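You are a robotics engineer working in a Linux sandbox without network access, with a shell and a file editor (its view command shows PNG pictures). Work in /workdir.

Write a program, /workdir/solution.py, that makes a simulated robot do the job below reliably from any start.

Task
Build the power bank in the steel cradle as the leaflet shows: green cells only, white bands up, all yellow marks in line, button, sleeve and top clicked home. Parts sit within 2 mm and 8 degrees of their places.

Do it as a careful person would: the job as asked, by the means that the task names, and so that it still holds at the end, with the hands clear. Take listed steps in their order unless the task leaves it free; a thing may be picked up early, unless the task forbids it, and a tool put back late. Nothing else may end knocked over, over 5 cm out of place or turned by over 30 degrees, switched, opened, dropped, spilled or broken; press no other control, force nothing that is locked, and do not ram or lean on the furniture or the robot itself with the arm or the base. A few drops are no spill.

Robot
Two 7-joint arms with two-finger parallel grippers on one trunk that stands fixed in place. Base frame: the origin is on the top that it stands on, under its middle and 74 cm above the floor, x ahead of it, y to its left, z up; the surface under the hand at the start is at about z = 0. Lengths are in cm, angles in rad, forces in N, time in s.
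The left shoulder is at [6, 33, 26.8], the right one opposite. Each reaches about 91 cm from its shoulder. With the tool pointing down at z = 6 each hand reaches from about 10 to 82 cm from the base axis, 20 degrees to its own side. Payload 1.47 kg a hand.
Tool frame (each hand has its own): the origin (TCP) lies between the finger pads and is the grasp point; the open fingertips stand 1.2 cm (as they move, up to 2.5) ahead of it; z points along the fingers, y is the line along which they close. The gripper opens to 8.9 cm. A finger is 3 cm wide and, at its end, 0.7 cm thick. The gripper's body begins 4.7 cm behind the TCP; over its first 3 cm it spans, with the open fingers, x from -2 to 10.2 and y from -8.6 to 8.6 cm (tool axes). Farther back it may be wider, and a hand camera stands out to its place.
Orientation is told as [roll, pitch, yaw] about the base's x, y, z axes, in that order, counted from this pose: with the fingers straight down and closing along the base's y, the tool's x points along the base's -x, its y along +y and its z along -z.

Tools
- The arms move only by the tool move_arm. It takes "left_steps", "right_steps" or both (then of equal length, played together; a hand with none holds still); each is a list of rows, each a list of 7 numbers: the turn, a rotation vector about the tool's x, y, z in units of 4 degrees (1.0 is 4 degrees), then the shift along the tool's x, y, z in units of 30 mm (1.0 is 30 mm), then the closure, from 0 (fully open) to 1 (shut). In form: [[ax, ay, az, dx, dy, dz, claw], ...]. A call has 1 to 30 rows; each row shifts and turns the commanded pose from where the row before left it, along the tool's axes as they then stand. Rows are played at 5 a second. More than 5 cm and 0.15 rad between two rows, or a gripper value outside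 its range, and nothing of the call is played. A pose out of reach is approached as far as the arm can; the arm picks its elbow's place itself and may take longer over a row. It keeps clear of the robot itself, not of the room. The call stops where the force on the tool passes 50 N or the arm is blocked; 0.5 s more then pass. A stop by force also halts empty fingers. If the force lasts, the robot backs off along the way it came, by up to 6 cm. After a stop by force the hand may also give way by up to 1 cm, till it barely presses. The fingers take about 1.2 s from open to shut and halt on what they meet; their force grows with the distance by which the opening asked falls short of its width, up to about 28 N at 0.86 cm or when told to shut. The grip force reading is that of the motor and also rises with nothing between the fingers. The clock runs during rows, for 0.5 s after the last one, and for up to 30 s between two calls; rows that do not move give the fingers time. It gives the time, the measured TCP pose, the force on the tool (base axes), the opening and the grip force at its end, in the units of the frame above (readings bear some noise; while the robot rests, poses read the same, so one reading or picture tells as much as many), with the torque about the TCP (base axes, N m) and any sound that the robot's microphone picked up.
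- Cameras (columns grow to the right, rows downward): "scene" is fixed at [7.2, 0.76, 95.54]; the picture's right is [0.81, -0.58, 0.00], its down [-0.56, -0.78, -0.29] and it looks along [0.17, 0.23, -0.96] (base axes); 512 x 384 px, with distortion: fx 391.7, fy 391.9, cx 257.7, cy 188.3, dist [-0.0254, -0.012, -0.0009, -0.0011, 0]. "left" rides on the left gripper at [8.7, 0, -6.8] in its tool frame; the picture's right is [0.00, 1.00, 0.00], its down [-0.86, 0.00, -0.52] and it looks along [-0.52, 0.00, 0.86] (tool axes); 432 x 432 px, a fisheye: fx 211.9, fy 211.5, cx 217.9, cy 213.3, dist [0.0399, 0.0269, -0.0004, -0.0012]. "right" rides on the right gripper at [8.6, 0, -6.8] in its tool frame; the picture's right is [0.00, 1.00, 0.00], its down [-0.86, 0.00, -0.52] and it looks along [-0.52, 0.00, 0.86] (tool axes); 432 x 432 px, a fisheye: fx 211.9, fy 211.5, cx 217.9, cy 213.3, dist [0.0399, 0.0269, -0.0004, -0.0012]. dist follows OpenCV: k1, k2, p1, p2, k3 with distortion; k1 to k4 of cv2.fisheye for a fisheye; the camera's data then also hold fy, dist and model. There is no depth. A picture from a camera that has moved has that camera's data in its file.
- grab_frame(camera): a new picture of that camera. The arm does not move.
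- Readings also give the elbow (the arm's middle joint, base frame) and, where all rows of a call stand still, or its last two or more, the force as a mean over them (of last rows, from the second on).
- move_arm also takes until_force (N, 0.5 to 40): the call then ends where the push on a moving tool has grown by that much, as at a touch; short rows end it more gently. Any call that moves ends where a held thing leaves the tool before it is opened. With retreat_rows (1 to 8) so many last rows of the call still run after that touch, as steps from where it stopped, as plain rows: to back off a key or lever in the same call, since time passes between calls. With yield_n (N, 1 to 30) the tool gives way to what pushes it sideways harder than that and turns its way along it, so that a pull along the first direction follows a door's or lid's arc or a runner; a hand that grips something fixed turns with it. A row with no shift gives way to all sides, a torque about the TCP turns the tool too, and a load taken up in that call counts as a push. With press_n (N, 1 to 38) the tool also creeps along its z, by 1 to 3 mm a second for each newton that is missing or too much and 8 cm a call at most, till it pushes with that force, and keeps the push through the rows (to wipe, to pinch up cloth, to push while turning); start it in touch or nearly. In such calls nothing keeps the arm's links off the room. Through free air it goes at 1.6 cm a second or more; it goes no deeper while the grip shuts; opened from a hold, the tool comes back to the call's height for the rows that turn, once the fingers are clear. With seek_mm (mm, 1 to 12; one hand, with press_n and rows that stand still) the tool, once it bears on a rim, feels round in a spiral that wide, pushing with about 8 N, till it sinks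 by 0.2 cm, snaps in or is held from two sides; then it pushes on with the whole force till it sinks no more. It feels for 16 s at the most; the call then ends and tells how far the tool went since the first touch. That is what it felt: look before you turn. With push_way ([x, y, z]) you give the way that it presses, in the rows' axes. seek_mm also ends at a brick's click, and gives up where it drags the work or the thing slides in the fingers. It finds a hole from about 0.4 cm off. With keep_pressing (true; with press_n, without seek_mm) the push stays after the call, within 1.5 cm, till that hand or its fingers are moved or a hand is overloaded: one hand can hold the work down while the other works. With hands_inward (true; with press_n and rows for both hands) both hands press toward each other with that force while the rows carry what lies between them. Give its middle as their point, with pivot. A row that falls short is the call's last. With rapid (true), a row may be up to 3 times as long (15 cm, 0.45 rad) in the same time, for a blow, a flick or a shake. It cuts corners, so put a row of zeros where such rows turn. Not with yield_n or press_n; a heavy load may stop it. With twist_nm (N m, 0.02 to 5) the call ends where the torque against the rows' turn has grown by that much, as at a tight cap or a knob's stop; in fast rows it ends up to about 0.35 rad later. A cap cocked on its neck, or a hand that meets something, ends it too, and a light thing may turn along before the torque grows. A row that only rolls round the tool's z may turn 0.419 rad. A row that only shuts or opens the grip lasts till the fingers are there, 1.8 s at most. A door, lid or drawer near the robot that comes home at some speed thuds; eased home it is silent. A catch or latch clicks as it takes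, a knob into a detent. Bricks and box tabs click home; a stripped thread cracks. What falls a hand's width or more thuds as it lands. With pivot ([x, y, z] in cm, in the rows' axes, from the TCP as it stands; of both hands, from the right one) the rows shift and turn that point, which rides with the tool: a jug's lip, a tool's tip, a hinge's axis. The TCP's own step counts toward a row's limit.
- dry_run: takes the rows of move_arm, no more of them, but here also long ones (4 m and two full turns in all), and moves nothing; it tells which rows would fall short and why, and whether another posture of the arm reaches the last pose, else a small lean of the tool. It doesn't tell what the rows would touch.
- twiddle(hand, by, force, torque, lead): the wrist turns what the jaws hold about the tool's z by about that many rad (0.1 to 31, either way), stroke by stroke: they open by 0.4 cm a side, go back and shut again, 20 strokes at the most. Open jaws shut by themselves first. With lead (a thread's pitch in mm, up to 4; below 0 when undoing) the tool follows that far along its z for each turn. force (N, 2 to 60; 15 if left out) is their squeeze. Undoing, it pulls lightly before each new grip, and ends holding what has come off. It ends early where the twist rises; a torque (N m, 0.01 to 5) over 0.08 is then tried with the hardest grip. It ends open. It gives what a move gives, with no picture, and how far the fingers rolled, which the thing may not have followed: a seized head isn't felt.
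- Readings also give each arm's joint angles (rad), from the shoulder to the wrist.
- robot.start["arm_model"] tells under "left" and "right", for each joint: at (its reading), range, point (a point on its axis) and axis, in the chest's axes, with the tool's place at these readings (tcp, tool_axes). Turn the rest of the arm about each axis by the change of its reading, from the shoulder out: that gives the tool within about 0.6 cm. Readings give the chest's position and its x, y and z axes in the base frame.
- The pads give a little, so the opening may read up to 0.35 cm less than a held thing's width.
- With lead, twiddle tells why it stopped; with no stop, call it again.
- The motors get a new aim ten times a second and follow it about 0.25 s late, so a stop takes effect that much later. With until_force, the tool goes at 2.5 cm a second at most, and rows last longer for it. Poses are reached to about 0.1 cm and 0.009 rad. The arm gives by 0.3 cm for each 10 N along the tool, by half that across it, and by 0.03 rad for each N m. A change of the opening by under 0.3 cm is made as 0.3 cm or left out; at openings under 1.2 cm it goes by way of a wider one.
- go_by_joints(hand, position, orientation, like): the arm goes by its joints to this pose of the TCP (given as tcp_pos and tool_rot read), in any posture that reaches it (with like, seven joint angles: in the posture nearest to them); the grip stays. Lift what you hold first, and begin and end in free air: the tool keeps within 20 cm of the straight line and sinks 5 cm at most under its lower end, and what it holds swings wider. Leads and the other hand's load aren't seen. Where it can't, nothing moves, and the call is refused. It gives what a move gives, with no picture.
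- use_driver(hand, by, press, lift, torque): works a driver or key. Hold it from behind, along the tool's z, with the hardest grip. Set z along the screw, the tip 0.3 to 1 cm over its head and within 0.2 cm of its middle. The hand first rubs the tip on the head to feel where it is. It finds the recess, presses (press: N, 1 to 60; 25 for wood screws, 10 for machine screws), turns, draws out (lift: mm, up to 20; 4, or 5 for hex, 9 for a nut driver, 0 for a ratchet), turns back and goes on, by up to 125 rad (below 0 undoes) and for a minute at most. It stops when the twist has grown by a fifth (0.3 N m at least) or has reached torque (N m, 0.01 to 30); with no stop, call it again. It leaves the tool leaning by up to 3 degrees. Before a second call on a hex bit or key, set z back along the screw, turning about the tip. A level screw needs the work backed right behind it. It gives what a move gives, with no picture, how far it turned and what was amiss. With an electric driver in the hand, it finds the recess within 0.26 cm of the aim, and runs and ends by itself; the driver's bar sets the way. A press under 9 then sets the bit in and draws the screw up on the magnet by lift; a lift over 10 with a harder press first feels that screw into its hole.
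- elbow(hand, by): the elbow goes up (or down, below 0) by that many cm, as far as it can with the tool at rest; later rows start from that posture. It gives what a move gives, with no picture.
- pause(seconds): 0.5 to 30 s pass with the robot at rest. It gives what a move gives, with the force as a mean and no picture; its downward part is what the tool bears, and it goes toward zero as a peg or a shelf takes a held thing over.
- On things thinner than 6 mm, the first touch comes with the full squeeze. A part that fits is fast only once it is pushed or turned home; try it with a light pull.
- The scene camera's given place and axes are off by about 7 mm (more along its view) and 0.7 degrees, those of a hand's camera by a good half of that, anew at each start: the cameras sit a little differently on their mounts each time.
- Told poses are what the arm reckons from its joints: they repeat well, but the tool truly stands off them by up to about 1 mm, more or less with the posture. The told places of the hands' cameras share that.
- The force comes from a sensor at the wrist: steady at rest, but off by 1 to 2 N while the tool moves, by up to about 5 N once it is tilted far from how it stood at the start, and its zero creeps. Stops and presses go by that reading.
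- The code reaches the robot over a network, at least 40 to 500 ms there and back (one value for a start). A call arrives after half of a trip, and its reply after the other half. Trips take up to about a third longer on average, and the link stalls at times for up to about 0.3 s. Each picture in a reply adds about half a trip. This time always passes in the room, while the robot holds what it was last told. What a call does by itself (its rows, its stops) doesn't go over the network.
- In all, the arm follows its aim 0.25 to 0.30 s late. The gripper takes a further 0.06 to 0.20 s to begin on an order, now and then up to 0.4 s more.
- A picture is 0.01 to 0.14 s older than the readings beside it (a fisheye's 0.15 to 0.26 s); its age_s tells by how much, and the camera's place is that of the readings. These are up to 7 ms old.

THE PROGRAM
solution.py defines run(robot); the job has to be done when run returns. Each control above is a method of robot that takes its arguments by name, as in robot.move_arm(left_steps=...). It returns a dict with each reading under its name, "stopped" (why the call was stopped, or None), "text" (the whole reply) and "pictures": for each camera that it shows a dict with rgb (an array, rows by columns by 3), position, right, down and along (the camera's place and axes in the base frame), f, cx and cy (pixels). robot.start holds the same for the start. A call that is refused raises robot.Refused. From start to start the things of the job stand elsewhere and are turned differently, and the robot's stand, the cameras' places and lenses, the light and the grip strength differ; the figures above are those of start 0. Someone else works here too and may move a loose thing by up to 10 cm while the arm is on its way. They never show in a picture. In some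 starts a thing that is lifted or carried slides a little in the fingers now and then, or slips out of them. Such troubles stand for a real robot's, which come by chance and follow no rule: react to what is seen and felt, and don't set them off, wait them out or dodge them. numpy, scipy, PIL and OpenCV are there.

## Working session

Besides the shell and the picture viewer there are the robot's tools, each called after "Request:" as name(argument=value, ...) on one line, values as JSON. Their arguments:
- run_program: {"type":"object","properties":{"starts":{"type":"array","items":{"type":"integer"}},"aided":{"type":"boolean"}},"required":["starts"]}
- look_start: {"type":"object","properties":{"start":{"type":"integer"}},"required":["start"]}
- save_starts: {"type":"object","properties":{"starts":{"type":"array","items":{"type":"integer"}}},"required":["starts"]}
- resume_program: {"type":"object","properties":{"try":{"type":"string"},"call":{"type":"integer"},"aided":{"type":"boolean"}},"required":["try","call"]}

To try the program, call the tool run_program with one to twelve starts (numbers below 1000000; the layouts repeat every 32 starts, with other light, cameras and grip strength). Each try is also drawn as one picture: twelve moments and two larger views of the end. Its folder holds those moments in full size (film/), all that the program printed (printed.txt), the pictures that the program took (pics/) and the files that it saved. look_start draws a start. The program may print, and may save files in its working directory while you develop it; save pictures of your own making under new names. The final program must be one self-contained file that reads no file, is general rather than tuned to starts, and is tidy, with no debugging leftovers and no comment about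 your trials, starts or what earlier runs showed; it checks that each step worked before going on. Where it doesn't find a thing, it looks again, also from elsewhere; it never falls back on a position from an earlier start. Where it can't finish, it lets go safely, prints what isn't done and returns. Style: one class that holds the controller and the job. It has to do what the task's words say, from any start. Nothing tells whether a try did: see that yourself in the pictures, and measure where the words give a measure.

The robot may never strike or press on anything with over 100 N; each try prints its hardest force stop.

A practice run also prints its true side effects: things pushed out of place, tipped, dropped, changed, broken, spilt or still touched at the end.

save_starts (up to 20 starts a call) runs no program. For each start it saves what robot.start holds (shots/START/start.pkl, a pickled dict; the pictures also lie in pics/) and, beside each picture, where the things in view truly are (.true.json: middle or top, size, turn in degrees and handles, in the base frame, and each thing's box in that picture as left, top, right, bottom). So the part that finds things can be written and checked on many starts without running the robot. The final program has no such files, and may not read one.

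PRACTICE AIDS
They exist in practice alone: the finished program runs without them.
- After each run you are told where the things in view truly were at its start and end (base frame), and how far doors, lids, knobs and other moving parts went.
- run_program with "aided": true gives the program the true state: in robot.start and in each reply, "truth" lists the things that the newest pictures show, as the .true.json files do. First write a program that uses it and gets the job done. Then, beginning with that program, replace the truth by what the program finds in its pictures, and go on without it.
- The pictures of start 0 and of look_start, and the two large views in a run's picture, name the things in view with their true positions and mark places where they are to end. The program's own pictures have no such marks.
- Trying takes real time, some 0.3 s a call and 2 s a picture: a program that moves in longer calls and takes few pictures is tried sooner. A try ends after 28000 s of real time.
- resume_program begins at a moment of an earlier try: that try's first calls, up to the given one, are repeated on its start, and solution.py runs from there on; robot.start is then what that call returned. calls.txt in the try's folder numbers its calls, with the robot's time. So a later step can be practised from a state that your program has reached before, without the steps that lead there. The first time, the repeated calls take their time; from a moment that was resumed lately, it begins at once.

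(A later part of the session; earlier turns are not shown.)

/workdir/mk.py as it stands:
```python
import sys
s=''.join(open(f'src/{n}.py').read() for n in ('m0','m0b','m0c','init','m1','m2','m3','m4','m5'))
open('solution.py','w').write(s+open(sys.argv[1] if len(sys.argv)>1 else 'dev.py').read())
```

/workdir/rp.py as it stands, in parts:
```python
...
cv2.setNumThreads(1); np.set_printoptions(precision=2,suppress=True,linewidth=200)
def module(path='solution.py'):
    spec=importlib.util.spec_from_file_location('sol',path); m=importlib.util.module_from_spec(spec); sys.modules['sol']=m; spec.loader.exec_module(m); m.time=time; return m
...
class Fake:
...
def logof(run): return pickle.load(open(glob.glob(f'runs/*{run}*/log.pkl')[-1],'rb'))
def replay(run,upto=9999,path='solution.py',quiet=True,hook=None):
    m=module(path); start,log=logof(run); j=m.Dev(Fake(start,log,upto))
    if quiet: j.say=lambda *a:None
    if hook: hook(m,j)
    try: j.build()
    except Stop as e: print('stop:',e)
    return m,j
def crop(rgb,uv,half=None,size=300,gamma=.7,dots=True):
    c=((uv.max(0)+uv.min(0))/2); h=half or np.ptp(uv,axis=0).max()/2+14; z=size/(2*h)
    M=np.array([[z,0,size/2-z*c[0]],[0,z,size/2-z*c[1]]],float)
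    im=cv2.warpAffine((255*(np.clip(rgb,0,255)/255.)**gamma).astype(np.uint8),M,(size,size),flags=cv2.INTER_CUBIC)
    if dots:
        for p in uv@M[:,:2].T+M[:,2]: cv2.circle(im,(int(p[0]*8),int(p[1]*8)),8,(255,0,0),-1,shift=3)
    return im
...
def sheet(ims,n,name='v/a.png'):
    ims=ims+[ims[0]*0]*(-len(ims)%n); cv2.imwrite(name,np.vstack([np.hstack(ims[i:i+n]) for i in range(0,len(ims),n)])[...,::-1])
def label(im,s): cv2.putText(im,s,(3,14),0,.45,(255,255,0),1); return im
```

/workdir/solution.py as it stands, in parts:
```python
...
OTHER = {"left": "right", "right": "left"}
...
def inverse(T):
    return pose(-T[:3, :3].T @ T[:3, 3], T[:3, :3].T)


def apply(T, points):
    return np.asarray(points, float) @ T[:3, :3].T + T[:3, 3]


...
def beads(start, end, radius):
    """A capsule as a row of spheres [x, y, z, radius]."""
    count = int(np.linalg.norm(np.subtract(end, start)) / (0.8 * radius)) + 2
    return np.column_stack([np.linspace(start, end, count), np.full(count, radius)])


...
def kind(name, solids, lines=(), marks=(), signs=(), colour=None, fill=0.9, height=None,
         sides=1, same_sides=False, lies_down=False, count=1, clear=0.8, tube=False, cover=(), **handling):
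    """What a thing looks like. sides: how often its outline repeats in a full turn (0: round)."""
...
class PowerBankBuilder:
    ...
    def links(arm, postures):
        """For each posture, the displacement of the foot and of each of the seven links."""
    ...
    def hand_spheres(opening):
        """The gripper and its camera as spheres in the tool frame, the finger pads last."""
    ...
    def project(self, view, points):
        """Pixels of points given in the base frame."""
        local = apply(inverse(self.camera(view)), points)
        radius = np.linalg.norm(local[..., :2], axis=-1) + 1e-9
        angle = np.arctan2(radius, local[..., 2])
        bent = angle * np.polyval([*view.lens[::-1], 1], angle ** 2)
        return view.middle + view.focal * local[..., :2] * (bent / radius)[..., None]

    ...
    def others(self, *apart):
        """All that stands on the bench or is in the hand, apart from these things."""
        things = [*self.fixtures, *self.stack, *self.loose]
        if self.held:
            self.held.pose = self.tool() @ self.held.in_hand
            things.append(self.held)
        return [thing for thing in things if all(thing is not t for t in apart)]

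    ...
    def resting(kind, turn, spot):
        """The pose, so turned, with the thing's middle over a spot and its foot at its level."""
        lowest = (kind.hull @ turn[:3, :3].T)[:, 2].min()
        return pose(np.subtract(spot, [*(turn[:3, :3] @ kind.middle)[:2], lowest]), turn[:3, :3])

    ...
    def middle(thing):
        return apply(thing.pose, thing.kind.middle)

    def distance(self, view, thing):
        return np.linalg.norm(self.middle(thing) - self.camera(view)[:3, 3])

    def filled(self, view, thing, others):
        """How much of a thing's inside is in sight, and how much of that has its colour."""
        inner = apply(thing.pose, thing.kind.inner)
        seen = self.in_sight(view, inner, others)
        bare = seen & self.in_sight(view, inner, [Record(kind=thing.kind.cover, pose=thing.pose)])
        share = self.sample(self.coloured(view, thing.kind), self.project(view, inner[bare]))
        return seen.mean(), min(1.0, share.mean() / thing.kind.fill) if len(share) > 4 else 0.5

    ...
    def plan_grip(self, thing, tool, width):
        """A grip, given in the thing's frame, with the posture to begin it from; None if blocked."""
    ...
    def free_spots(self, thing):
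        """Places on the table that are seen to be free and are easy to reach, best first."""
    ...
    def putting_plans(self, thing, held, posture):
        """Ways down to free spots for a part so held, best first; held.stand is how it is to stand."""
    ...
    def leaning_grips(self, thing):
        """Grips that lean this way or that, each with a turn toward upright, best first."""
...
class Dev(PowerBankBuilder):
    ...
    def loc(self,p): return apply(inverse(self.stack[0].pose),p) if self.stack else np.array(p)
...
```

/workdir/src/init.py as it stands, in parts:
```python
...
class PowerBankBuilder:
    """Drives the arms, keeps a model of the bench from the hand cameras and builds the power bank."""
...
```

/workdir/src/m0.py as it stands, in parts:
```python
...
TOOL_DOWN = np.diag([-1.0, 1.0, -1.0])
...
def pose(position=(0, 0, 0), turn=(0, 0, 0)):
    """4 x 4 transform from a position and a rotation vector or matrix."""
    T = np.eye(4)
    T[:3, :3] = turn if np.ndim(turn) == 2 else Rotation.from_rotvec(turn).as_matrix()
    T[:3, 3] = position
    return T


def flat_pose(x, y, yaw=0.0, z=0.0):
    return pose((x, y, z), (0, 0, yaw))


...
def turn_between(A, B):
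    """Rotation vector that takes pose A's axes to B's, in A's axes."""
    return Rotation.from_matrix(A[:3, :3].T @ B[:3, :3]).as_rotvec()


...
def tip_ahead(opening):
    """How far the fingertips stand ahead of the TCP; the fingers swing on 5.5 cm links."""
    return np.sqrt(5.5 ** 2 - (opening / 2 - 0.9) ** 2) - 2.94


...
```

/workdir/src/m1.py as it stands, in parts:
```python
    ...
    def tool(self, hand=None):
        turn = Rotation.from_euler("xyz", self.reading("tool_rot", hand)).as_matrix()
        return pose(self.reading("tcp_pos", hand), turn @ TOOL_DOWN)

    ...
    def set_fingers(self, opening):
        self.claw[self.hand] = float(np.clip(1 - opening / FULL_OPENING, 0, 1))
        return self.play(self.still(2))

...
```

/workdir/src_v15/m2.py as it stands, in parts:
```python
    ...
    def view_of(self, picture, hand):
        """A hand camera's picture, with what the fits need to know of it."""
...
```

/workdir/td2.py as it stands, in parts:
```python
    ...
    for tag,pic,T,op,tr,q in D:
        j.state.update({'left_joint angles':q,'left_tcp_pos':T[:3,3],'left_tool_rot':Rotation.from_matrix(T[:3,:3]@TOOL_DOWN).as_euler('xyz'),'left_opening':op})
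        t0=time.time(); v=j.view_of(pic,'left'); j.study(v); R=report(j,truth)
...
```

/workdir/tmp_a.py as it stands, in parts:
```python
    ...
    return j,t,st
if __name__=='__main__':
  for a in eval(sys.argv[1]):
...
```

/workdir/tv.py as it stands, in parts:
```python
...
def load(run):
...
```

```bash
cd /workdir; cat > tmp_c.py <<'E'
from rp import *
start,log=logof('019_start254')
n=0
for c,a,r in log:
    if r is None: continue
    n+=1
    if c!='grab_frame' and (257<=n<=265 or 355<=n<=361):
        print(n,c,r['left_tcp_pos'],r['left_tool_rot'],r['left_joint angles'],r['right_joint angles'] if n==359 else '',np.array(a.get('like',[])),r['stopped'], [l[:200] for l in r['text'].split('\n') if not l.startswith(('left_','right_','t:','chest','left joints','right joints','truth','picture'))])
E
python3 tmp_c.py; grep -l "" runs/019_start248/dev.txt; python3 - <<'E'
import sys; sys.path.insert(0,'/workdir')
from rp import *
start,log=logof('019_start248')
n=0
for c,a,r in log:
    if r is None:
        print('ref',n,c,a['hand'],np.array(a['position']),np.array(a['like'])); 
        if n>211: break
        continue
    n+=1
    if 203<=n<=211 and c!='grab_frame': print(n,c,r['left_tcp_pos'],r['left_joint angles'],r['right_tcp_pos'],r['right_joint angles'],r['right_elbow'])
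E
```

```text
258 move_arm [2.06, 22.7, 10.82] [0.005, -0.525, 0.665] [2.442, -0.719, -0.262, 2.983, -0.264, 1.398, -0.07]  [] None ["left hand out of reach, approached as far as the arm can: row 2 (row 2: the arm would meet the robot's body; short by 0.6 cm and 0.0 rad)"]
259 pause [2.05, 22.69, 10.82] [0.005, -0.525, 0.665] [2.442, -0.721, -0.262, 2.983, -0.264, 1.398, -0.07]  [] None []
261 move_arm [2.06, 22.69, 10.82] [0.005, -0.525, 0.665] [2.442, -0.721, -0.262, 2.983, -0.264, 1.398, -0.07]  [] None []
262 pause [2.06, 22.69, 10.82] [0.005, -0.525, 0.665] [2.442, -0.721, -0.262, 2.983, -0.264, 1.398, -0.07]  [] None []
264 move_arm [2.06, 22.69, 10.82] [0.005, -0.525, 0.665] [2.442, -0.721, -0.262, 2.983, -0.264, 1.398, -0.07]  [] None ["left hand out of reach, approached as far as the arm can: row 1 (row 1: the arm would meet the robot's body; short by 2.0 cm and 0.0 rad)"]
265 move_arm [2.0, 22.65, 11.42] [0.005, -0.524, 0.665] [2.442, -0.737, -0.255, 2.972, -0.258, 1.424, -0.072]  [] None []
356 move_arm [2.73, 21.56, 11.57] [-0.014, 1.043, -0.909] [2.62, -0.883, -1.534, 2.73, -0.276, 1.529, -2.269]  [] None []
357 go_by_joints [-2.43, 19.33, 13.72] [0.407, 0.792, -0.209] [2.435, -0.848, -1.147, 2.857, -0.079, 1.342, -1.77]  [ 2.46 -0.88 -1.17  2.86 -0.11  1.35 -1.74] None []
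358 go_by_joints [-6.2, 18.57, 13.55] [0.548, 0.473, 0.305] [2.265, -0.846, -0.771, 2.981, 0.098, 1.162, -1.239]  [ 2.29 -0.87 -0.8   2.98  0.06  1.16 -1.21] None []
359 go_by_joints [-3.87, 19.02, 12.94] [0.435, 0.763, 0.161] [1.995, -0.801, -0.833, 3.021, 0.169, 1.22, -1.768] [0.527, -0.494, -0.319, 1.73, -0.155, 1.881, -2.948] [ 1.79 -0.48 -1.05  2.96  0.39  1.35 -2.53] stopped (left hand): the arm was blocked; the commanded pose is now the measured one ['the left forearm leant on something, up to 27 N', 'stops so far: 1', 'stopped (left hand): the arm was blocked; the commanded pose is now the measured one']
360 go_by_joints [-6.15, 18.56, 13.53] [0.548, 0.475, 0.307] [2.232, -0.827, -0.735, 2.983, 0.129, 1.166, -1.271]  [ 2.27 -0.85 -0.77  2.98  0.1   1.16 -1.24] None ['stops so far: 1']
361 go_by_joints [-4.14, 20.42, 12.54] [0.547, 0.611, 0.185] [1.868, -0.656, -0.496, 2.991, 0.321, 1.29, -1.766]  [ 1.89 -0.67 -0.53  2.99  0.3   1.28 -1.75] None ['stops so far: 1']
runs/019_start248/dev.txt
ref 153 go_by_joints left [44.81 18.56 15.2 ] [ 1.06 -0.39 -0.7   2.8   0.83  0.07  1.72]
ref 153 go_by_joints left [43.25 15.94 20.54] [ 0.69 -0.48 -0.36  2.76  0.73  0.36  1.94]
ref 153 go_by_joints left [42.3   3.8  26.68] [ 1.12 -0.43 -0.32  2.69  0.94 -0.05  2.07]
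204 go_by_joints [35.44, 25.23, 33.42] [0.075, -0.62, 0.103, 2.29, 0.112, 1.449, 1.986] [35.97, -33.01, 48.03] [0.527, -0.494, -0.321, 1.73, -0.155, 1.883, -2.941] [-1.39, -39.21, 54.97]
205 go_by_joints [36.04, 33.02, 47.97] [0.377, -0.478, -0.234, 1.737, -0.106, 1.866, 1.681] [35.97, -33.0, 48.03] [0.529, -0.494, -0.321, 1.73, -0.155, 1.883, -2.941] [-1.39, -39.21, 54.97]
206 move_arm [36.04, 33.01, 48.0] [0.375, -0.476, -0.232, 1.735, -0.106, 1.868, 1.681] [35.97, -33.01, 48.03] [0.529, -0.494, -0.321, 1.73, -0.155, 1.883, -2.941] [-1.39, -39.21, 54.97]
207 go_by_joints [36.04, 33.02, 48.0] [0.375, -0.476, -0.232, 1.735, -0.106, 1.868, 1.681] [42.38, -9.3, 40.9] [0.677, -0.096, -0.089, 1.623, -0.014, 1.635, -1.562] [8.23, -31.9, 56.5]
208 go_by_joints [36.04, 33.02, 48.0] [0.375, -0.476, -0.232, 1.735, -0.106, 1.868, 1.681] [34.55, 13.93, 27.55] [0.902, 0.302, 0.091, 1.511, 0.086, 1.389, -0.154] [14.1, -21.91, 53.2]
ref 208 go_by_joints right [14.94 28.38 11.34] [1.18 0.7  0.18 1.4  0.24 1.15 1.21]
209 go_by_joints [36.04, 33.01, 48.0] [0.375, -0.476, -0.232, 1.735, -0.106, 1.868, 1.681] [13.62, 30.47, 34.62] [1.302, 0.386, 0.136, 1.281, 0.094, 1.236, 1.302] [9.51, -17.59, 52.01]
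ref 209 go_by_joints right [14.94 28.38 11.34] [1.18 0.7  0.18 1.4  0.24 1.15 1.21]
210 go_by_joints [36.05, 33.01, 48.0] [0.375, -0.476, -0.232, 1.735, -0.106, 1.868, 1.681] [25.06, 26.69, 11.31] [0.951, 0.756, 0.394, 1.33, -0.152, 1.185, 0.36] [18.11, -12.6, 44.82]
ref 210 go_by_joints right [14.94 28.38 11.34] [1.18 0.7  0.18 1.4  0.24 1.15 1.21]
211 go_by_joints [36.04, 33.0, 48.0] [0.375, -0.476, -0.232, 1.735, -0.106, 1.868, 1.681] [15.55, 20.3, 9.65] [0.902, 0.681, 0.374, 1.567, 0.297, 1.279, 0.946] [18.29, -14.39, 46.5]
ref 211 go_by_joints right [14.94 28.38 11.34] [1.18 0.7  0.18 1.4  0.24 1.15 1.21]
ref 213 go_by_joints right [14.94 28.38 11.34] [ 0.92  0.77  0.55  1.41 -0.03  1.13  1.37]
```

```bash
cd /workdir; cat > gaps.py <<'E'
from rp import *
def setup(run):
    m=module('solution.py'); start,log=logof(run); j=m.Dev(Fake(start,log,0)); j.say=lambda *a:None; return m,j,log
def spheres(m,j,hand,q,op):
    arm=j.arms[hand]; L=j.links(arm,np.array([q]))[0]
    own=np.array([[*m.apply(L[i],s[:3]),s[3]] for i,s in zip(arm.link,arm.spheres)])
    b,p=j.hand_spheres(op); T=L[7]@arm.tool; g=np.vstack([b,p]); names=[f'L{i}' for i in arm.link]+['G%s'%np.round(s[:3]).astype(int) for s in b]+['pad']*len(p)
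    g[:,:3]=m.apply(T,g[:,:3]); return np.vstack([own,g]),names,np.r_[arm.link,[7]*len(g)]
def report(m,j,hand,q,op,qo=None,top=4):
    S,N,K=spheres(m,j,hand,q,op); out=[]
    D=np.linalg.norm(S[:,None,:3]-S[:,:3],axis=2)-S[:,None,3]-S[:,3]
    for a in range(3,8):
        for b in range(a-2):
            if (a,b)in((7,5),(7,4)) or a-b>2:
                d=np.where((K[:,None]==a)&(K==b),D,99); i,k=np.unravel_index(d.argmin(),d.shape); out.append((d[i,k],f'{N[i]}-{N[k]} z{S[k,2]:.0f}'))
    F=np.vstack([m.beads(*c) for c in m.MAST_CAPSULES]); FN=['mast']*len(F)
    if qo is not None:
        O,ON,_=spheres(m,j,m.OTHER[hand],qo,8.8); F=np.vstack([F,O]); FN+=['o'+n for n in ON]
    D=np.linalg.norm(S[:,None,:3]-F[:,:3],axis=2)-S[:,None,3]-F[:,3]
    for a in range(2,8):
        d=np.where((K[:,None]==a),D,99); i,k=np.unravel_index(d.argmin(),d.shape); out.append((d[i,k],f'{N[i]}-{FN[k]} z{F[k,2]:.0f}'))
    return '  '.join('%.1f %s'%o for o in sorted(out)[:top])
if __name__=='__main__':
    m,j,log=setup('019_start254'); qo=[0.527, -0.494, -0.319, 1.73, -0.155, 1.881, -2.948]
    for q,op in (([2.442,-0.721,-0.262,2.983,-0.264,1.398,-0.07],5.85),([1.995,-0.801,-0.833,3.021,0.169,1.22,-1.768],4.45),([2.265,-0.846,-0.771,2.981,0.098,1.162,-1.239],4.45),([1.79,-0.48,-1.05,2.96,0.39,1.35,-2.53],4.45),([1.06,-0.39,-0.7,2.8,0.83,0.07,1.72],5),([0.69,-0.48,-0.36,2.76,0.73,0.36,1.94],5),([1.1,-0.33,-0.6,2.76,1.52,-0.29,2.06],5)):
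        print(report(m,j,'left',q,op,qo)); S,N,K=spheres(m,j,'left',q,op); print('    ',S[K==4][[0,-1],:3].ravel(),S[K==5][[0,-1],:3].ravel())
    for q in ([1.18,0.7,0.18,1.4,0.24,1.15,1.21],[0.92,0.77,0.55,1.41,-0.03,1.13,1.37],[0.902,0.681,0.374,1.567,0.297,1.279,0.946],[1.302,0.386,0.136,1.281,0.094,1.236,1.302]):
        print(report(m,j,'right',q,5.85,[0.375,-0.476,-0.232,1.735,-0.106,1.868,1.681]))
    n=0
    for c,a,r in log:
        if r and c=='move_arm' and 'meet the robot' in r['text']:
            print('blocked',report(m,j,'left',r['left_joint angles'],r['left_opening'],r['right_joint angles']))
E
python3 gaps.py
```

```text
2.6 pad-L0 z11  6.8 L5-L2 z37  7.3 L5-mast z36  7.6 G[ 9  0 -8]-mast z8
     [24.57 37.38 50.89  8.09 29.59 48.42] [ 7.53 29.06 47.78  1.21 14.93 36.16]
5.6 G[ 0 -5 -4]-mast z8  6.1 G[ 0  5 -4]-L0 z15  6.2 L5-L2 z36  7.3 L6-mast z24
     [23.39 49.8  45.76 17.68 32.35 44.68] [17.44 31.61 44.05 17.47 19.83 28.69]
2.7 L6-mast z33  5.5 G[  0  -2 -10]-mast z20  6.8 L5-L2 z36  8.7 L3-L0 z27
     [27.62 44.84 45.15 17.14 29.73 45.52] [16.7  29.03 44.95 13.56 15.99 31.  ]
4.2 G[ 0  5 -4]-L0 z15  5.6 G[ 0 -5 -4]-mast z8  7.1 L5-L2 z39  8.3 L5-L0 z27
     [17.79 47.79 51.01 19.31 30.61 44.63] [19.34 30.05 43.8  21.92 24.61 25.41]
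8.7 L3-L0 z27  9.2 L5-L2 z43  10.2 L5-L0 z27  10.4 L5-L1 z27
     [ 8.15 47.85 53.61 18.61 33.64 48.44] [19.09 33.22 47.67 25.92 29.99 29.85]
8.7 L3-L0 z27  9.7 L5-L2 z42  11.8 L5-L0 z27  12.0 L5-L1 z27
     [ 2.77 47.18 53.85 15.02 33.79 50.88] [15.67 33.42 50.22 26.58 31.27 34.38]
8.7 L3-L0 z27  9.3 L5-L0 z27  9.5 L5-L1 z27  9.7 L5-L2 z43
     [ 9.9  45.55 54.57 18.74 30.4  49.  ] [19.19 29.96 48.23 23.29 24.08 30.25]
2.2 pad-oL0 z11  5.8 L6-oL0 z23  6.2 L3-mast z45  7.6 L4-mast z48
2.2 pad-oL0 z11  5.8 L6-oL0 z23  8.7 L3-L0 z27  10.2 L3-mast z45
6.3 G[ 0 -6 -4]-oL0 z11  8.7 L3-L0 z27  11.3 L3-mast z48  11.7 L6-oL0 z23
3.1 L4-mast z58  3.3 L5-mast z58  3.8 pad-oL0 z27  6.7 L6-oL5 z68
blocked 2.6 pad-L0 z11  6.8 L5-L2 z37  7.3 L5-mast z36  7.5 G[ 9  0 -8]-mast z8
blocked 2.6 pad-L0 z11  6.8 L5-L2 z37  7.3 L5-mast z36  7.6 G[ 9  0 -8]-mast z8
blocked 2.6 pad-L0 z11  6.6 L5-L2 z37  7.5 G[ 9  0 -8]-mast z8  8.4 G[  0   2 -10]-L1 z27
blocked 2.6 pad-L0 z11  6.6 L5-L2 z37  7.5 G[ 9  0 -8]-mast z8  8.4 G[  0   2 -10]-L1 z27
blocked 2.6 pad-L0 z11  6.6 L5-mast z36  6.8 L5-L2 z37  7.2 L6-mast z36
blocked 2.6 pad-L0 z11  6.6 L5-mast z36  6.8 L5-L2 z37  7.2 L6-mast z36
blocked 2.6 pad-L0 z11  5.9 L5-mast z36  6.6 L6-mast z36  6.9 L5-L2 z36
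blocked 2.6 pad-L0 z11  5.9 L5-mast z36  6.6 L6-mast z36  6.9 L5-L2 z36
blocked 2.7 pad-L0 z11  5.7 L5-mast z36  6.4 L6-mast z36  7.0 L5-L2 z36
blocked 2.7 pad-L0 z11  5.7 L5-mast z36  6.4 L6-mast z36  7.0 L5-L2 z36
blocked 3.1 pad-L0 z11  6.7 L5-L2 z35  6.9 G[ 9  0 -8]-mast z8  7.6 L5-mast z36
blocked 3.1 pad-L0 z11  6.7 L5-L2 z35  6.9 G[ 9  0 -8]-mast z8  7.6 L5-mast z36
```

View /workdir/runs/019_start254/film.png

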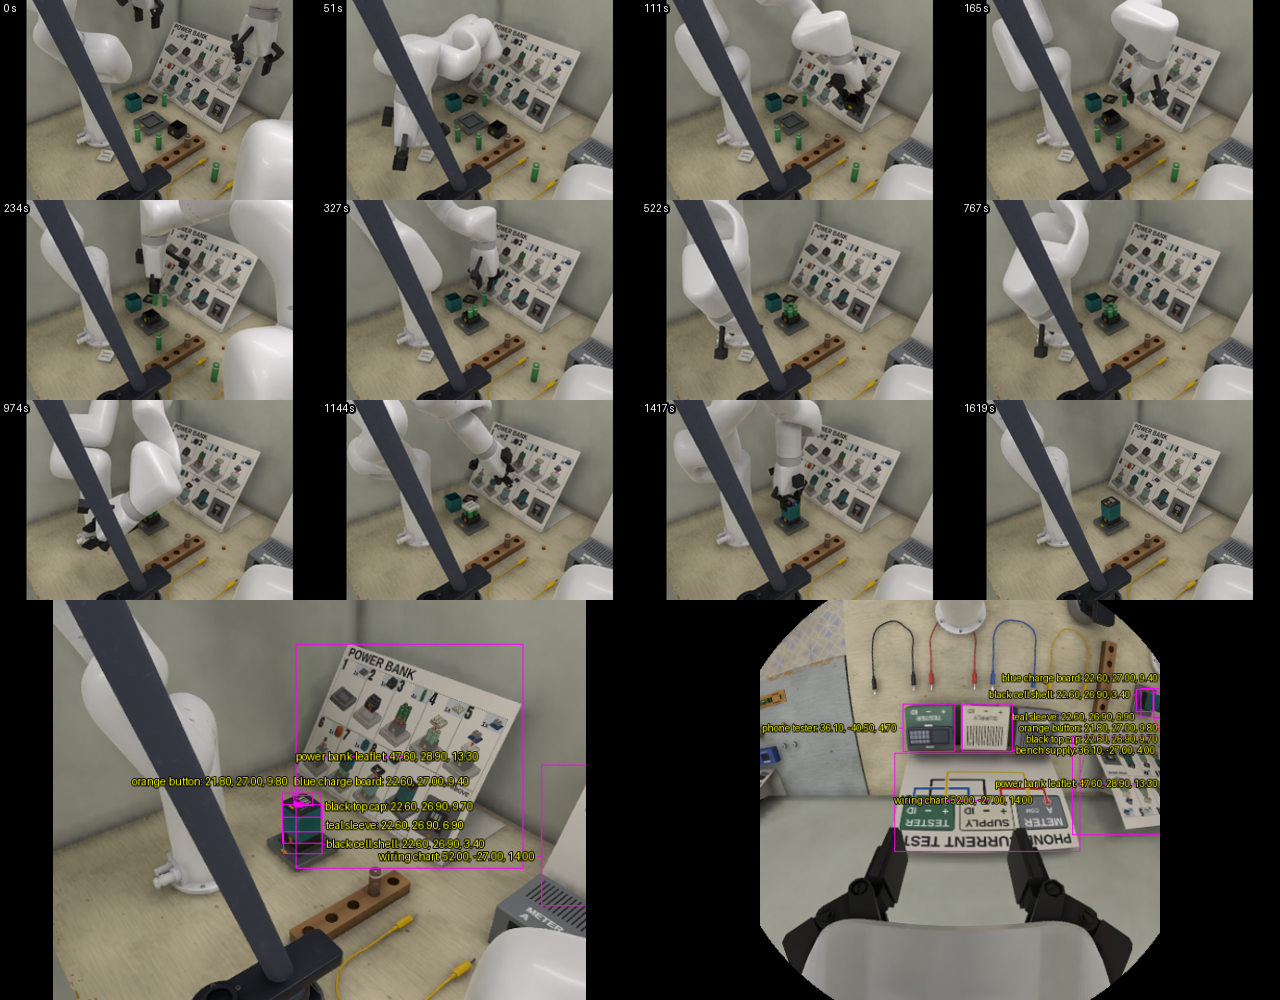

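```bash
cd /workdir; ls -t x*.py | head -2; cat $(ls -t x*.py | head -1); head -c 1500 runs/018_start20/printed.txt; ls runs/018_start20
```

```text
x6.py
x5.py


def run(robot):
    j=PowerBankBuilder(robot); out=open('dev.txt','w'); arm=j.arms['left']
    P=np.array([4.8,40.7,0.0]); rad=P-j.arms['left'].foot; b0=np.arctan2(rad[1],rad[0])
    for op in (2.6,1.2):
     j.set_fingers(op)
     for lean in (50,60,70,76):
      for db in (0,25,-25):
        res=[]
        for off in (0.6,0.3,0,-0.3,-0.6,-0.9,-1.2,-1.6,-2.0,-2.5):
            a=np.radians(lean); d=np.array([np.cos(b0+np.radians(db)),np.sin(b0+np.radians(db)),0])
            T=flat_pose(*(P+off*d)[:2],b0+np.radians(db),0.12+1.5*np.sin(a))@pose(turn=TOOL_DOWN)@pose(turn=(0,a,0))@pose((0,0,-tip_ahead(op)))
            here=j.tool(); row=[*np.degrees(turn_between(here,T))/4,*(here[:3,:3].T@(T[:3,3]-here[:3,3])/3),j.claw['left']]
            t=robot.dry_run(left_steps=[[float(v) for v in row]])['text']
            ok='every row' in t or 'another posture' in t
            body,pads=j.hand_spheres(op); S=arm.spheres[arm.link==0]
            g=[(np.linalg.norm(apply(T,x[:,:3])[:,None]-S[:,:3],axis=2)-x[:,3:]-S[:,3]).min() for x in (body,pads)]
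            if not ok: break
            res=[off,'corner beyond button %.2f'%(-off-1.5*np.cos(a)),np.round(g,1)]
        print(op,lean,db,res,'' if ok else t[40:130],file=out)
    out.close()
calls.txt
dev.txt
film
film.png
pics
printed.txt
solution.py
```

```bash
cd /workdir; cat > x7.py <<'E'


def run(robot):
    j=PowerBankBuilder(robot); out=open('dev.txt','w',buffering=1); arm=j.arms['left']; j.set_fingers(3.0); data=[]
    def ok(T):
        here=j.tool(); row=[*np.degrees(turn_between(here,T))/4,*(here[:3,:3].T@(T[:3,3]-here[:3,3])/3),j.claw[j.hand]]
        t=robot.dry_run(**{j.hand+'_steps':[[float(v) for v in row]]})['text']
        return 'every row' in t or 'another posture' in t
    def probe(name,centre,b,z,lean,roll,lo=3.0,hi=19.0):
        def at(r):
            d=np.array([np.cos(b),np.sin(b),0]); P=np.array([*centre,0])+r*d
            return flat_pose(*P[:2],b,z)@pose(turn=TOOL_DOWN)@pose(turn=(0,lean,0))@pose(turn=(0,0,roll))@pose((0,0,-tip_ahead(3.0)))
        if not ok(at(hi)): return np.nan
        for _ in range(7):
            mid=(lo+hi)/2
            if ok(at(mid)): hi=mid
            else: lo=mid
        data.append((name,j.hand,at(hi))); return round(hi,1)
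    for z in (1.5,5,9,14):
        print('tips',z,[probe('tips',arm.foot[:2],np.radians(b),z,np.radians(60),0) for b in range(0,360,30)],file=out)
    j.hand='right'; j.set_fingers(3.0)
    for z in (0.5,5,10):
        for name,roll in (('side',np.pi/2),('back',np.pi),('cam',0)):
            print(name,z,[probe(name,arm.foot[:2],np.radians(b),z,0,roll,3,27) for b in (-30,-60,-120)],[probe(name+'mast',(0,0),np.radians(b),z,0,roll,3,27) for b in (0,45)],file=out)
    import pickle; pickle.dump(data,open('data.pkl','wb')); out.close()
E
python3 mk.py x7.py
```

```text
(no output)
```

Request:
run_program(starts=[20])

```text
start 20: the program ran to its end; ended at 67 s after 704 calls; force stops 0; side effects: none; picture: runs/020_start20/film.png
truly, at the start (base frame, cm): black cell shell middle [10.1, 58.5, 1.8], turned 62.0 degrees; green cell middle [38.0, 40.2, 3.3], turned 26.0 degrees; green cell middle [39.8, 35.4, 3.3], turned 30.0 degrees; green cell middle [16.8, 31.3, 3.3], turned -7.0 degrees; green cell middle [39.5, 27.6, 3.3], turned -125.0 degrees; white contact cap middle [16.7, 48.9, 0.8], turned -108.0 degrees; blue charge board middle [26.0, 54.0, 0.8], turned -31.0 degrees; orange button middle [4.8, 40.7, 0.6], turned 145.0 degrees; teal sleeve middle [31.1, 32.1, 2.7], turned 60.0 degrees; black top cap middle [16.7, 37.6, 0.6], turned -25.0 degrees; bench meter middle [41.1, 1.5, 4.0], turned -90.0 degrees; wiring chart middle [57.0, -12.0, 14.0], turned -90.0 degrees; bench supply middle [41.1, -12.0, 4.0], turned -90.0 degrees; blue test plug middle [29.1, 1.6, 0.6], turned -90.0 degrees; yellow test plug middle [29.1, 6.4, 0.6], turned -90.0 degrees; blue test plug middle [29.1, -9.6, 0.6], turned -90.0 degrees
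truly, at the end (base frame, cm): black cell shell middle [10.1, 58.5, 1.8], turned 62.0 degrees; green cell middle [38.0, 40.2, 3.3], turned 26.0 degrees; green cell middle [39.8, 35.4, 3.3], turned 30.0 degrees; green cell middle [16.8, 31.3, 3.3], turned -7.0 degrees; green cell middle [39.5, 27.6, 3.3], turned -125.0 degrees; white contact cap middle [16.7, 48.9, 0.8], turned -108.0 degrees; blue charge board middle [26.0, 54.0, 0.8], turned -31.0 degrees; orange button middle [4.8, 40.7, 0.6], turned 145.0 degrees; teal sleeve middle [31.1, 32.1, 2.7], turned 60.0 degrees; black top cap middle [16.7, 37.6, 0.6], turned -25.0 degrees; bench meter middle [41.1, 1.5, 4.0], turned -90.0 degrees; wiring chart middle [57.0, -12.0, 14.0], turned -90.0 degrees; bench supply middle [41.1, -12.0, 4.0], turned -90.0 degrees; blue test plug middle [29.1, 1.6, 0.6], turned -90.0 degrees; yellow test plug middle [29.1, 6.4, 0.6], turned -90.0 degrees; blue test plug middle [29.1, -9.6, 0.6], turned -90.0 degrees
```

```bash
cd /workdir; sed 's/np.float64//g; s/[()]//g' runs/020_start20/dev.txt; python3 - <<'E'
import sys; sys.path.insert(0,'/workdir')
from gaps import *
m,j,log=setup('019_start254')
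D=pickle.load(open('runs/020_start20/data.pkl','rb'))
b,p=j.hand_spheres(3.0); foot=j.arms['left'].foot
for name,hand,T in D:
    if name=='tips': continue
    c=np.zeros(3) if 'mast' in name else foot
    o=[]
    for S in (b,p):
        P=m.apply(T,S[:,:3]); d=np.linalg.norm(P[:,:2]-c[:2],axis=1)-S[:,3]; i=d.argmin(); o.append('%.1f z%.0f %s'%(d[i],P[i,2],np.round(S[i,:3]).astype(int)))
    print(name,'b%.0f'%np.degrees(np.arctan2(*(T[:2,3]-c[:2])[::-1])),o)
E
```

```text
tips 1.5 [8.4, 8.2, 7.6, 6.8, 8.0, 9.1, 9.4, 9.2, 8.4, nan, 7.8, 8.2]
tips 5 [9.0, 9.0, 8.2, 7.4, 8.6, 9.8, 10.0, 9.9, 9.1, nan, 8.4, 9.0]
tips 9 [8.1, 8.1, 7.8, 7.2, 8.0, 9.0, 9.4, 9.2, 8.4, 8.1, 7.5, 8.1]
tips 14 [8.0, 7.9, 7.6, 7.1, 7.1, 7.6, 8.0, 8.0, 7.9, 7.4, 7.2, nan]
side 0.5 [17.8, 17.2, 14.6] [9.9, 9.9]
back 0.5 [18.0, 17.4, nan] [6.9, 7.1]
cam 0.5 [17.8, 17.2, 18.0] [12.2, 12.9]
side 5 [18.8, 18.9, 16.7] [7.9, 8.1]
back 5 [18.0, 18.9, 16.7] [5.8, 6.4]
cam 5 [17.8, 18.9, 18.0] [11.1, 11.6]
side 10 [19.5, 19.1, 18.9] [6.6, nan]
back 10 [19.1, 18.9, 18.9] [4.5, nan]
cam 10 [21.0, 19.1, 18.9] [9.8, 10.3]Traceback (most recent call last):
  File "<stdin>", line 3, in <module>
  File "/workdir/gaps.py", line 3, in setup
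    m=module('solution.py'); start,log=logof(run); j=m.Dev(Fake(start,log,0)); j.say=lambda *a:None; return m,j,log
                                                     ^^^^^
AttributeError: module 'sol' has no attribute 'Dev'
```

```bash
cd /workdir; python3 mk.py; cat cover.py | head -60; cat tmp_a.py; python3 - <<'E'
import json,glob,numpy as np,pickle
exec(open('/workdir/lay.py').read().split('if __name__')[0]) if 0 else None
E
cat lay.py | head -30
```

```text
"""offline planning harness"""
import rp,pickle,sys,time,numpy as np
from lay import things
m=rp.module(); globals().update({k:v for k,v in vars(m).items() if not k.startswith('__')})
KN={k.name:k for k in PARTS}
def cradle_of(s):
    T=things(s)
    for t in T:
        if t['name']=='steel cradle': return flat_pose(*t['centre'][:2],np.radians(t['yaw']))
    t=[t for t in T if t['name']=='bench meter'][0]
    return flat_pose(*t['centre'][:2],np.radians(t['yaw']))@flat_pose(-40.5,-13.5)
class Sim(m.PowerBankBuilder):
    def put(s,q,hand=None):
        h=hand or s.hand; T=s.tools_at(q,h)[0]
        s.state[h+'_joint angles']=list(q); s.state[h+'_tcp_pos']=T[:3,3]; s.state[h+'_tool_rot']=Rotation.from_matrix(T[:3,:3]@TOOL_DOWN).as_euler('xyz')
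    def travel(s,goal,world):
        if s.routes and s.route(s.joints(),goal,world) is None: raise Setback('no route')
        s.put(goal)
def setup(s,routes=False,parts=True):
    j=Sim(rp.Fake(pickle.load(open(f'shots/{s}/start.pkl','rb')),[],0)); j.routes=routes
    C=cradle_of(s); j.stack=[Record(kind=CRADLE,pose=C,seat=np.eye(4),sightings=[])]
    T=things(s); lf=[t for t in T if 'leaflet' in t['name']]
    j.fixtures=[Record(kind=BENCH,pose=C),Record(kind=LEAFLET,pose=C@flat_pose(0,15.5)@pose(turn=(-LEAFLET_LEAN,0,0)))]
    j.loose=[Record(kind=KN[m.NAMES[t['name']]],pose=flat_pose(*t['centre'][:2],np.radians(t['yaw'])),sightings=[]) for t in T if parts and m.NAMES.get(t['name']) in KN]
    patches=j.ground(3.0).reshape(-1,3); x,y,_=apply(inverse(C),patches).T
    j.patches=patches[((y<15)|(x>22))&(np.maximum(abs(x),abs(y))>5)&((abs(x-18)>2.5)|(abs(y+3.5)>11))]; j.unseen=np.zeros(len(j.patches))
    j.hand=max(j.arms,key=lambda h:np.linalg.norm(j.arms[h].foot-C[:3,3]))
    j.arms[j.hand].rest=j.plan_rest(); j.change_hands(); j.arms[j.hand].rest=j.plan_rest()
    j.views_taken={'left':9,'right':9}
    return j
def L(j,p): return apply(inverse(j.stack[0].pose),p)
def desc(g,t):
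    T=t.pose@g.tool; return '%s lean %.0f room %.1f q5 %.1f worth %.1f'%(g.hand,np.degrees(np.arcsin(T[2,0])),g.room,g.plan.posture[4],g.worth)
def play(j,t,st,out):
    j.find=lambda k:t
    def take(thing,g):
        j.go(g.plan); j.g=g
        j.loose=[x for x in j.loose if x is not thing]
        j.held=Record(kind=thing.kind,width=g.width,in_hand=inverse(g.tool)@g.spin,stand=g.stand,tries=g.tries)
    j.take=take
    def feel(goal,*a):
        q=j.joints()[None]; T=j.tool()
        for u in np.linspace(0,1,5): q,_=j.follow(q,pose(T[:3,3]*(1-u)+u*goal[:3,3],goal[:3,:3]))
        j.put(q[0])
    j.feel_down=feel; j.set_fingers=j.call=j.look=lambda *a,**k:None; j.rise=lambda *a:feel(pose(8.5*UP)@j.tool())
    def lose(h,*a): j.new=h
    j.lose=lose; h0=j.hand
    for n in range(3):
        t0=time.time(); r='%s at %s base %s:'%(t.kind.name,L(j,t.pose[:3,3])[:2],t.pose[:2,3])
        try:
            j.fetch(st); g=j.g
            if n or not g.tries or g.hand!=h0 or g.room<0.8: out.append(r+(' direct ' if g.tries else ' MOVE ')+desc(g,t)+' %.0fs'%(time.time()-t0))
            if g.tries:
                j.go(j.plan_seating(st,j.held,j.joints())); j.held=None; return
            j.others(); j.put_down(st); t=j.new; t.pose[2,3]+=0.5; j.loose.append(t); j.find=lambda k:t
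        except Setback as e: out.append(r+' FAIL '+str(e)); j.held=None; j.loose=[x for x in j.loose if x is not t]; return
if __name__=='__main__':
  for s in map(int,sys.argv[1:]):
    j=setup(s,True); t0=time.time(); out=[]
    for st in STEPS:
from cover import *
def at(s,name,near=None):
    j=setup(s)
    for st in STEPS:
        t=[t for t in j.loose if t.kind is st.kind][0]
        if st.kind.name==name and (near is None or np.linalg.norm(t.pose[:2,3]-near)<2): break
        j.loose=[x for x in j.loose if x is not t]; j.stack.append(Record(kind=st.kind,pose=j.seat_of(st),seat=st.seat,sightings=[]))
    return j,t,st
if __name__=='__main__':
  for a in eval(sys.argv[1]):
    j,t,st=at(*a); print('##',a,t.pose[:2,3],j.arms['left'].rest,j.arms['right'].rest)
    for j.hand in ('left','right'):
        t0=time.time(); g=j.building_grip(t,st); print(' direct',g and desc(g,t))
        g=j.turning_grip(t); t1=time.time()
        p=g and j.route(j.arms[j.hand].rest,g.plan.posture,j.surroundings(g.width+1.4))
        print(' move',g and (desc(g,t),g.plan.posture,g.goal[:3,2]),'%.0fs'%(t1-t0),'route',p and len(p),'%.0fs'%(time.time()-t1),flush=True)
import json,pickle,numpy as np,cv2
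def things(s):
    th={}
    for c in ('scene','left','right'):
        for t in json.load(open(f'/workdir/shots/{s}/pics/000_{c}.true.json'))['things']:
            th[(t['name'],tuple(t['centre']))]=t
    return [th[k] for k in sorted(th)]
if __name__=='__main__':
  col={'black cell shell':(0,0,0),'black top cap':(90,90,90),'blue charge board':(255,0,0),'green cell':(0,180,0),'orange button':(0,120,255),'steel cradle':(160,140,140),'teal sleeve':(150,150,0),'white contact cap':(200,200,255),'wooden cell stand':(40,80,140),'rusty cell':(0,0,150)}
  ims=[]
  for s in range(32):
    im=np.full((400,400,3),255,np.uint8)
    P=lambda x,y:(int((70-y)*4),int((90-x)*4))
    T=[t for t in things(s) if 'size' in t]
    names=[t['name'] for t in T]
    for t in T:
        a=np.radians(t.get('yaw',0));R=np.array([[np.cos(a),-np.sin(a)],[np.sin(a),np.cos(a)]])
        h=np.array(t['size'][:2])/2
        pts=[P(*(np.array(t['centre'][:2])+R@(h*k))) for k in ((1,1),(1,-1),(-1,-1),(-1,1))]
        if t['name'] in col: cv2.fillPoly(im,[np.array(pts)],col[t['name']])
        else: cv2.polylines(im,[np.array(pts)],True,(200,0,200))
    cv2.circle(im,P(6,33),int(6.3*4),(0,0,255),1);cv2.circle(im,P(6,-33),int(6.3*4),(0,0,255),1);cv2.circle(im,P(0,0),20,(0,0,0),1)
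    d=pickle.load(open(f'shots/{s}/start.pkl','rb'))
    cv2.drawMarker(im,P(*d['left_tcp_pos'][:2]),(0,0,255));cv2.drawMarker(im,P(*d['right_tcp_pos'][:2]),(255,0,0))
    cv2.putText(im,str(s),(5,25),0,1,(0,0,0),2); cv2.rectangle(im,(0,0),(399,399),(0,0,0))
    ims.append(im)
    cr=[t for t in T if t['name']=='steel cradle']; lf=[t for t in T if 'leaflet' in t['name']]
    print(s,[(t['centre'],t.get('yaw')) for t in cr+lf],names.count('green cell'),[n for n in col if n not in names],[ (t['name'],t['tilt']) for t in T if t['name'] in col and t.get('tilt',0)!=0], [(t['centre'],t.get('yaw')) for t in T if 'rusty' in t['name']])
  for k in range(2):
    m=np.vstack([np.hstack(ims[i:i+4]) for i in range(16*k,16*k+16,4)])
```

```bash
cd /workdir; cat > tmp_c.py <<'E'
from rp import *
m,j=replay('019_start244',upto=243,path='runs/019_start244/solution.py')
t=[t for t in j.loose if t.kind is m.CELL][0]
print(j.loc(j.middle(t)),j.loc(t.pose[:3,3]+t.pose[:3,2])-j.loc(t.pose[:3,3]),j.hand)
n=0
for o in j.leaning_grips(t):
    put=j.resting(t.kind,o.stand,(0,0,0))@o.tool
    if o.stand[2,2]<0.9: continue
    body=j.hand_spheres(o.width+1.4)[0]; low=(m.apply(put,body[:,:3])[:,2]-body[:,3]).min()
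    g=j.plan_grip(t,o.tool,o.width)
    r=None
    if g and low>0.5:
        held=m.Record(kind=t.kind,width=g.width,in_hand=m.inverse(g.tool),stand=o.stand); r=next(j.putting_plans(t,held,g.plan.posture),None)
    T=t.pose@o.tool
    print('worth %.1f lean %.0f put %.0f low %.1f'%(o.worth,np.degrees(np.arcsin(T[2,0])),np.degrees(np.arcsin(put[2,0])),low),g and round(g.room,1),r and j.loc(r.tool[:3,3]))
print([j.loc(s)[:2] for s in j.free_spots(t)])
print([(x.kind.name,j.loc(j.middle(x))[:2]) for x in j.loose])
E
python3 tmp_c.py 2>&1 | tail -40
```

```text
Setback: the cell slipped out of the fingers.
stop: end
[-18.05   6.36   0.88] [-0.16  0.99  0.  ] left
worth 6.6 lean -20 put 70 low 2.7 None None
worth 6.3 lean 70 put -20 low 5.1 None None
worth 6.2 lean 60 put -30 low 4.2 None None
worth 6.2 lean -30 put 60 low 3.0 None None
worth 6.2 lean -40 put 50 low 3.7 None None
worth 6.1 lean 50 put -40 low 1.7 None None
worth 5.8 lean -20 put 70 low 2.8 None None
worth 5.4 lean 70 put -20 low 5.5 None None
worth 5.3 lean 60 put -30 low 4.5 None None
worth 5.3 lean -30 put 60 low 3.2 None None
worth 5.3 lean -40 put 50 low 3.9 None None
worth 5.3 lean 50 put -40 low 2.0 None None
[array([-15.07,   6.4 ]), array([-21.07,   3.42]), array([-9.06,  9.38]), array([-18.11, -11.59]), array([-21.1 ,  -5.58]), array([-18.13, -17.59]), array([-9.07,  3.38]), array([-21.06,   9.42]), array([-3.06,  9.37]), array([-18.15, -23.59]), array([2.94, 9.35]), array([-12.14, -20.61])]
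[('top', array([  4.39, -10.98])), ('cap', array([ -6.94, -11.02])), ('sleeve', array([9.89, 3.51])), ('board', array([-12.04,  -1.65])), ('button', array([  1.31, -23.01])), ('cell', array([-18.05,   6.36]))]
```

```bash
cd /workdir; cat > tmp_c.py <<'E'
from rp import *
ims=[]
def hook(m,j):
    old=j.look
    def look():
        v=old()
        for t in j.loose+j.stack[-1:]:
            if t.kind is m.BOARD and j.distance(v,t)<17 and j.filled(v,t,j.others(t))[0]>0.8:
                ims.append((j.distance(v,t),crop(v.rgb,j.project(v,m.apply(t.pose,t.kind.hull)),dots=False,size=330)))
        return v
    j.look=look
m,j=replay('019_start254',upto=530,path='runs/019_start254/solution.py',hook=hook)
print(len(ims)); sheet([i for _,i in ims[::max(1,len(ims)//8)][:8]],4)
E
timeout 570 python3 tmp_c.py 2>&1 | tail -2
```

```text
stop: end
6
```

View /workdir/v/a.png

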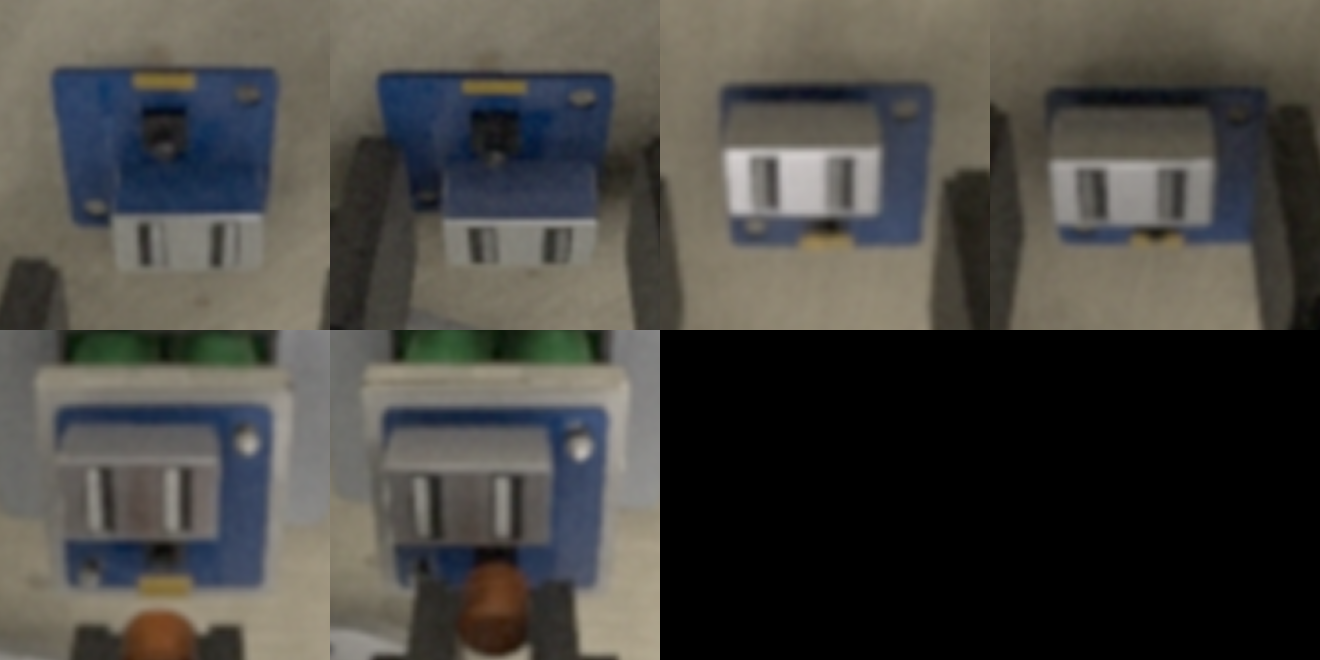

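```bash
cd /workdir; cat > tmp_c.py <<'E'
from gaps import *
import json
m,j,log=setup('019_start254')
c=[]
for f in glob.glob('runs/019_start2[345]*/pics/*.json'):
    if 'true' in f: continue
    d=json.load(open(f))
    if 'scene' in f: continue
    p=np.array(d['position']); a=np.array(d['along']); w=np.array([0,0,5])-p; dist=np.linalg.norm(w)
    if w@a/dist>0.8 and dist<38: c.append((np.degrees(np.arctan2(p[1],p[0])),dist,f,d))
c.sort(key=lambda x:x[0]); print(len(c)); ims=[]
for b,dist,f,d in c[::max(1,len(c)//6)][:6]:
    d['rgb']=cv2.imread(f[:-5]+'.png')[...,::-1].copy(); hand='left' if 'left' in f else 'right'
    v=j.view_of(d,hand); im=(255*(d['rgb']/255)**.6).astype(np.uint8)
    for r,z,col in((7.5,0,(255,0,0)),(7.5,8,(255,255,0)),(4,0,(0,255,0))):
        for p in j.project(v,np.c_[r*np.cos(np.arange(24)*np.pi/12),r*np.sin(np.arange(24)*np.pi/12),np.full(24,z)]): cv2.circle(im,(int(p[0]),int(p[1])),1,col,-1)
    ims.append(label(im,str(np.round(d['position']))))
sheet(ims,3)
E
python3 tmp_c.py
```

```text
28
```

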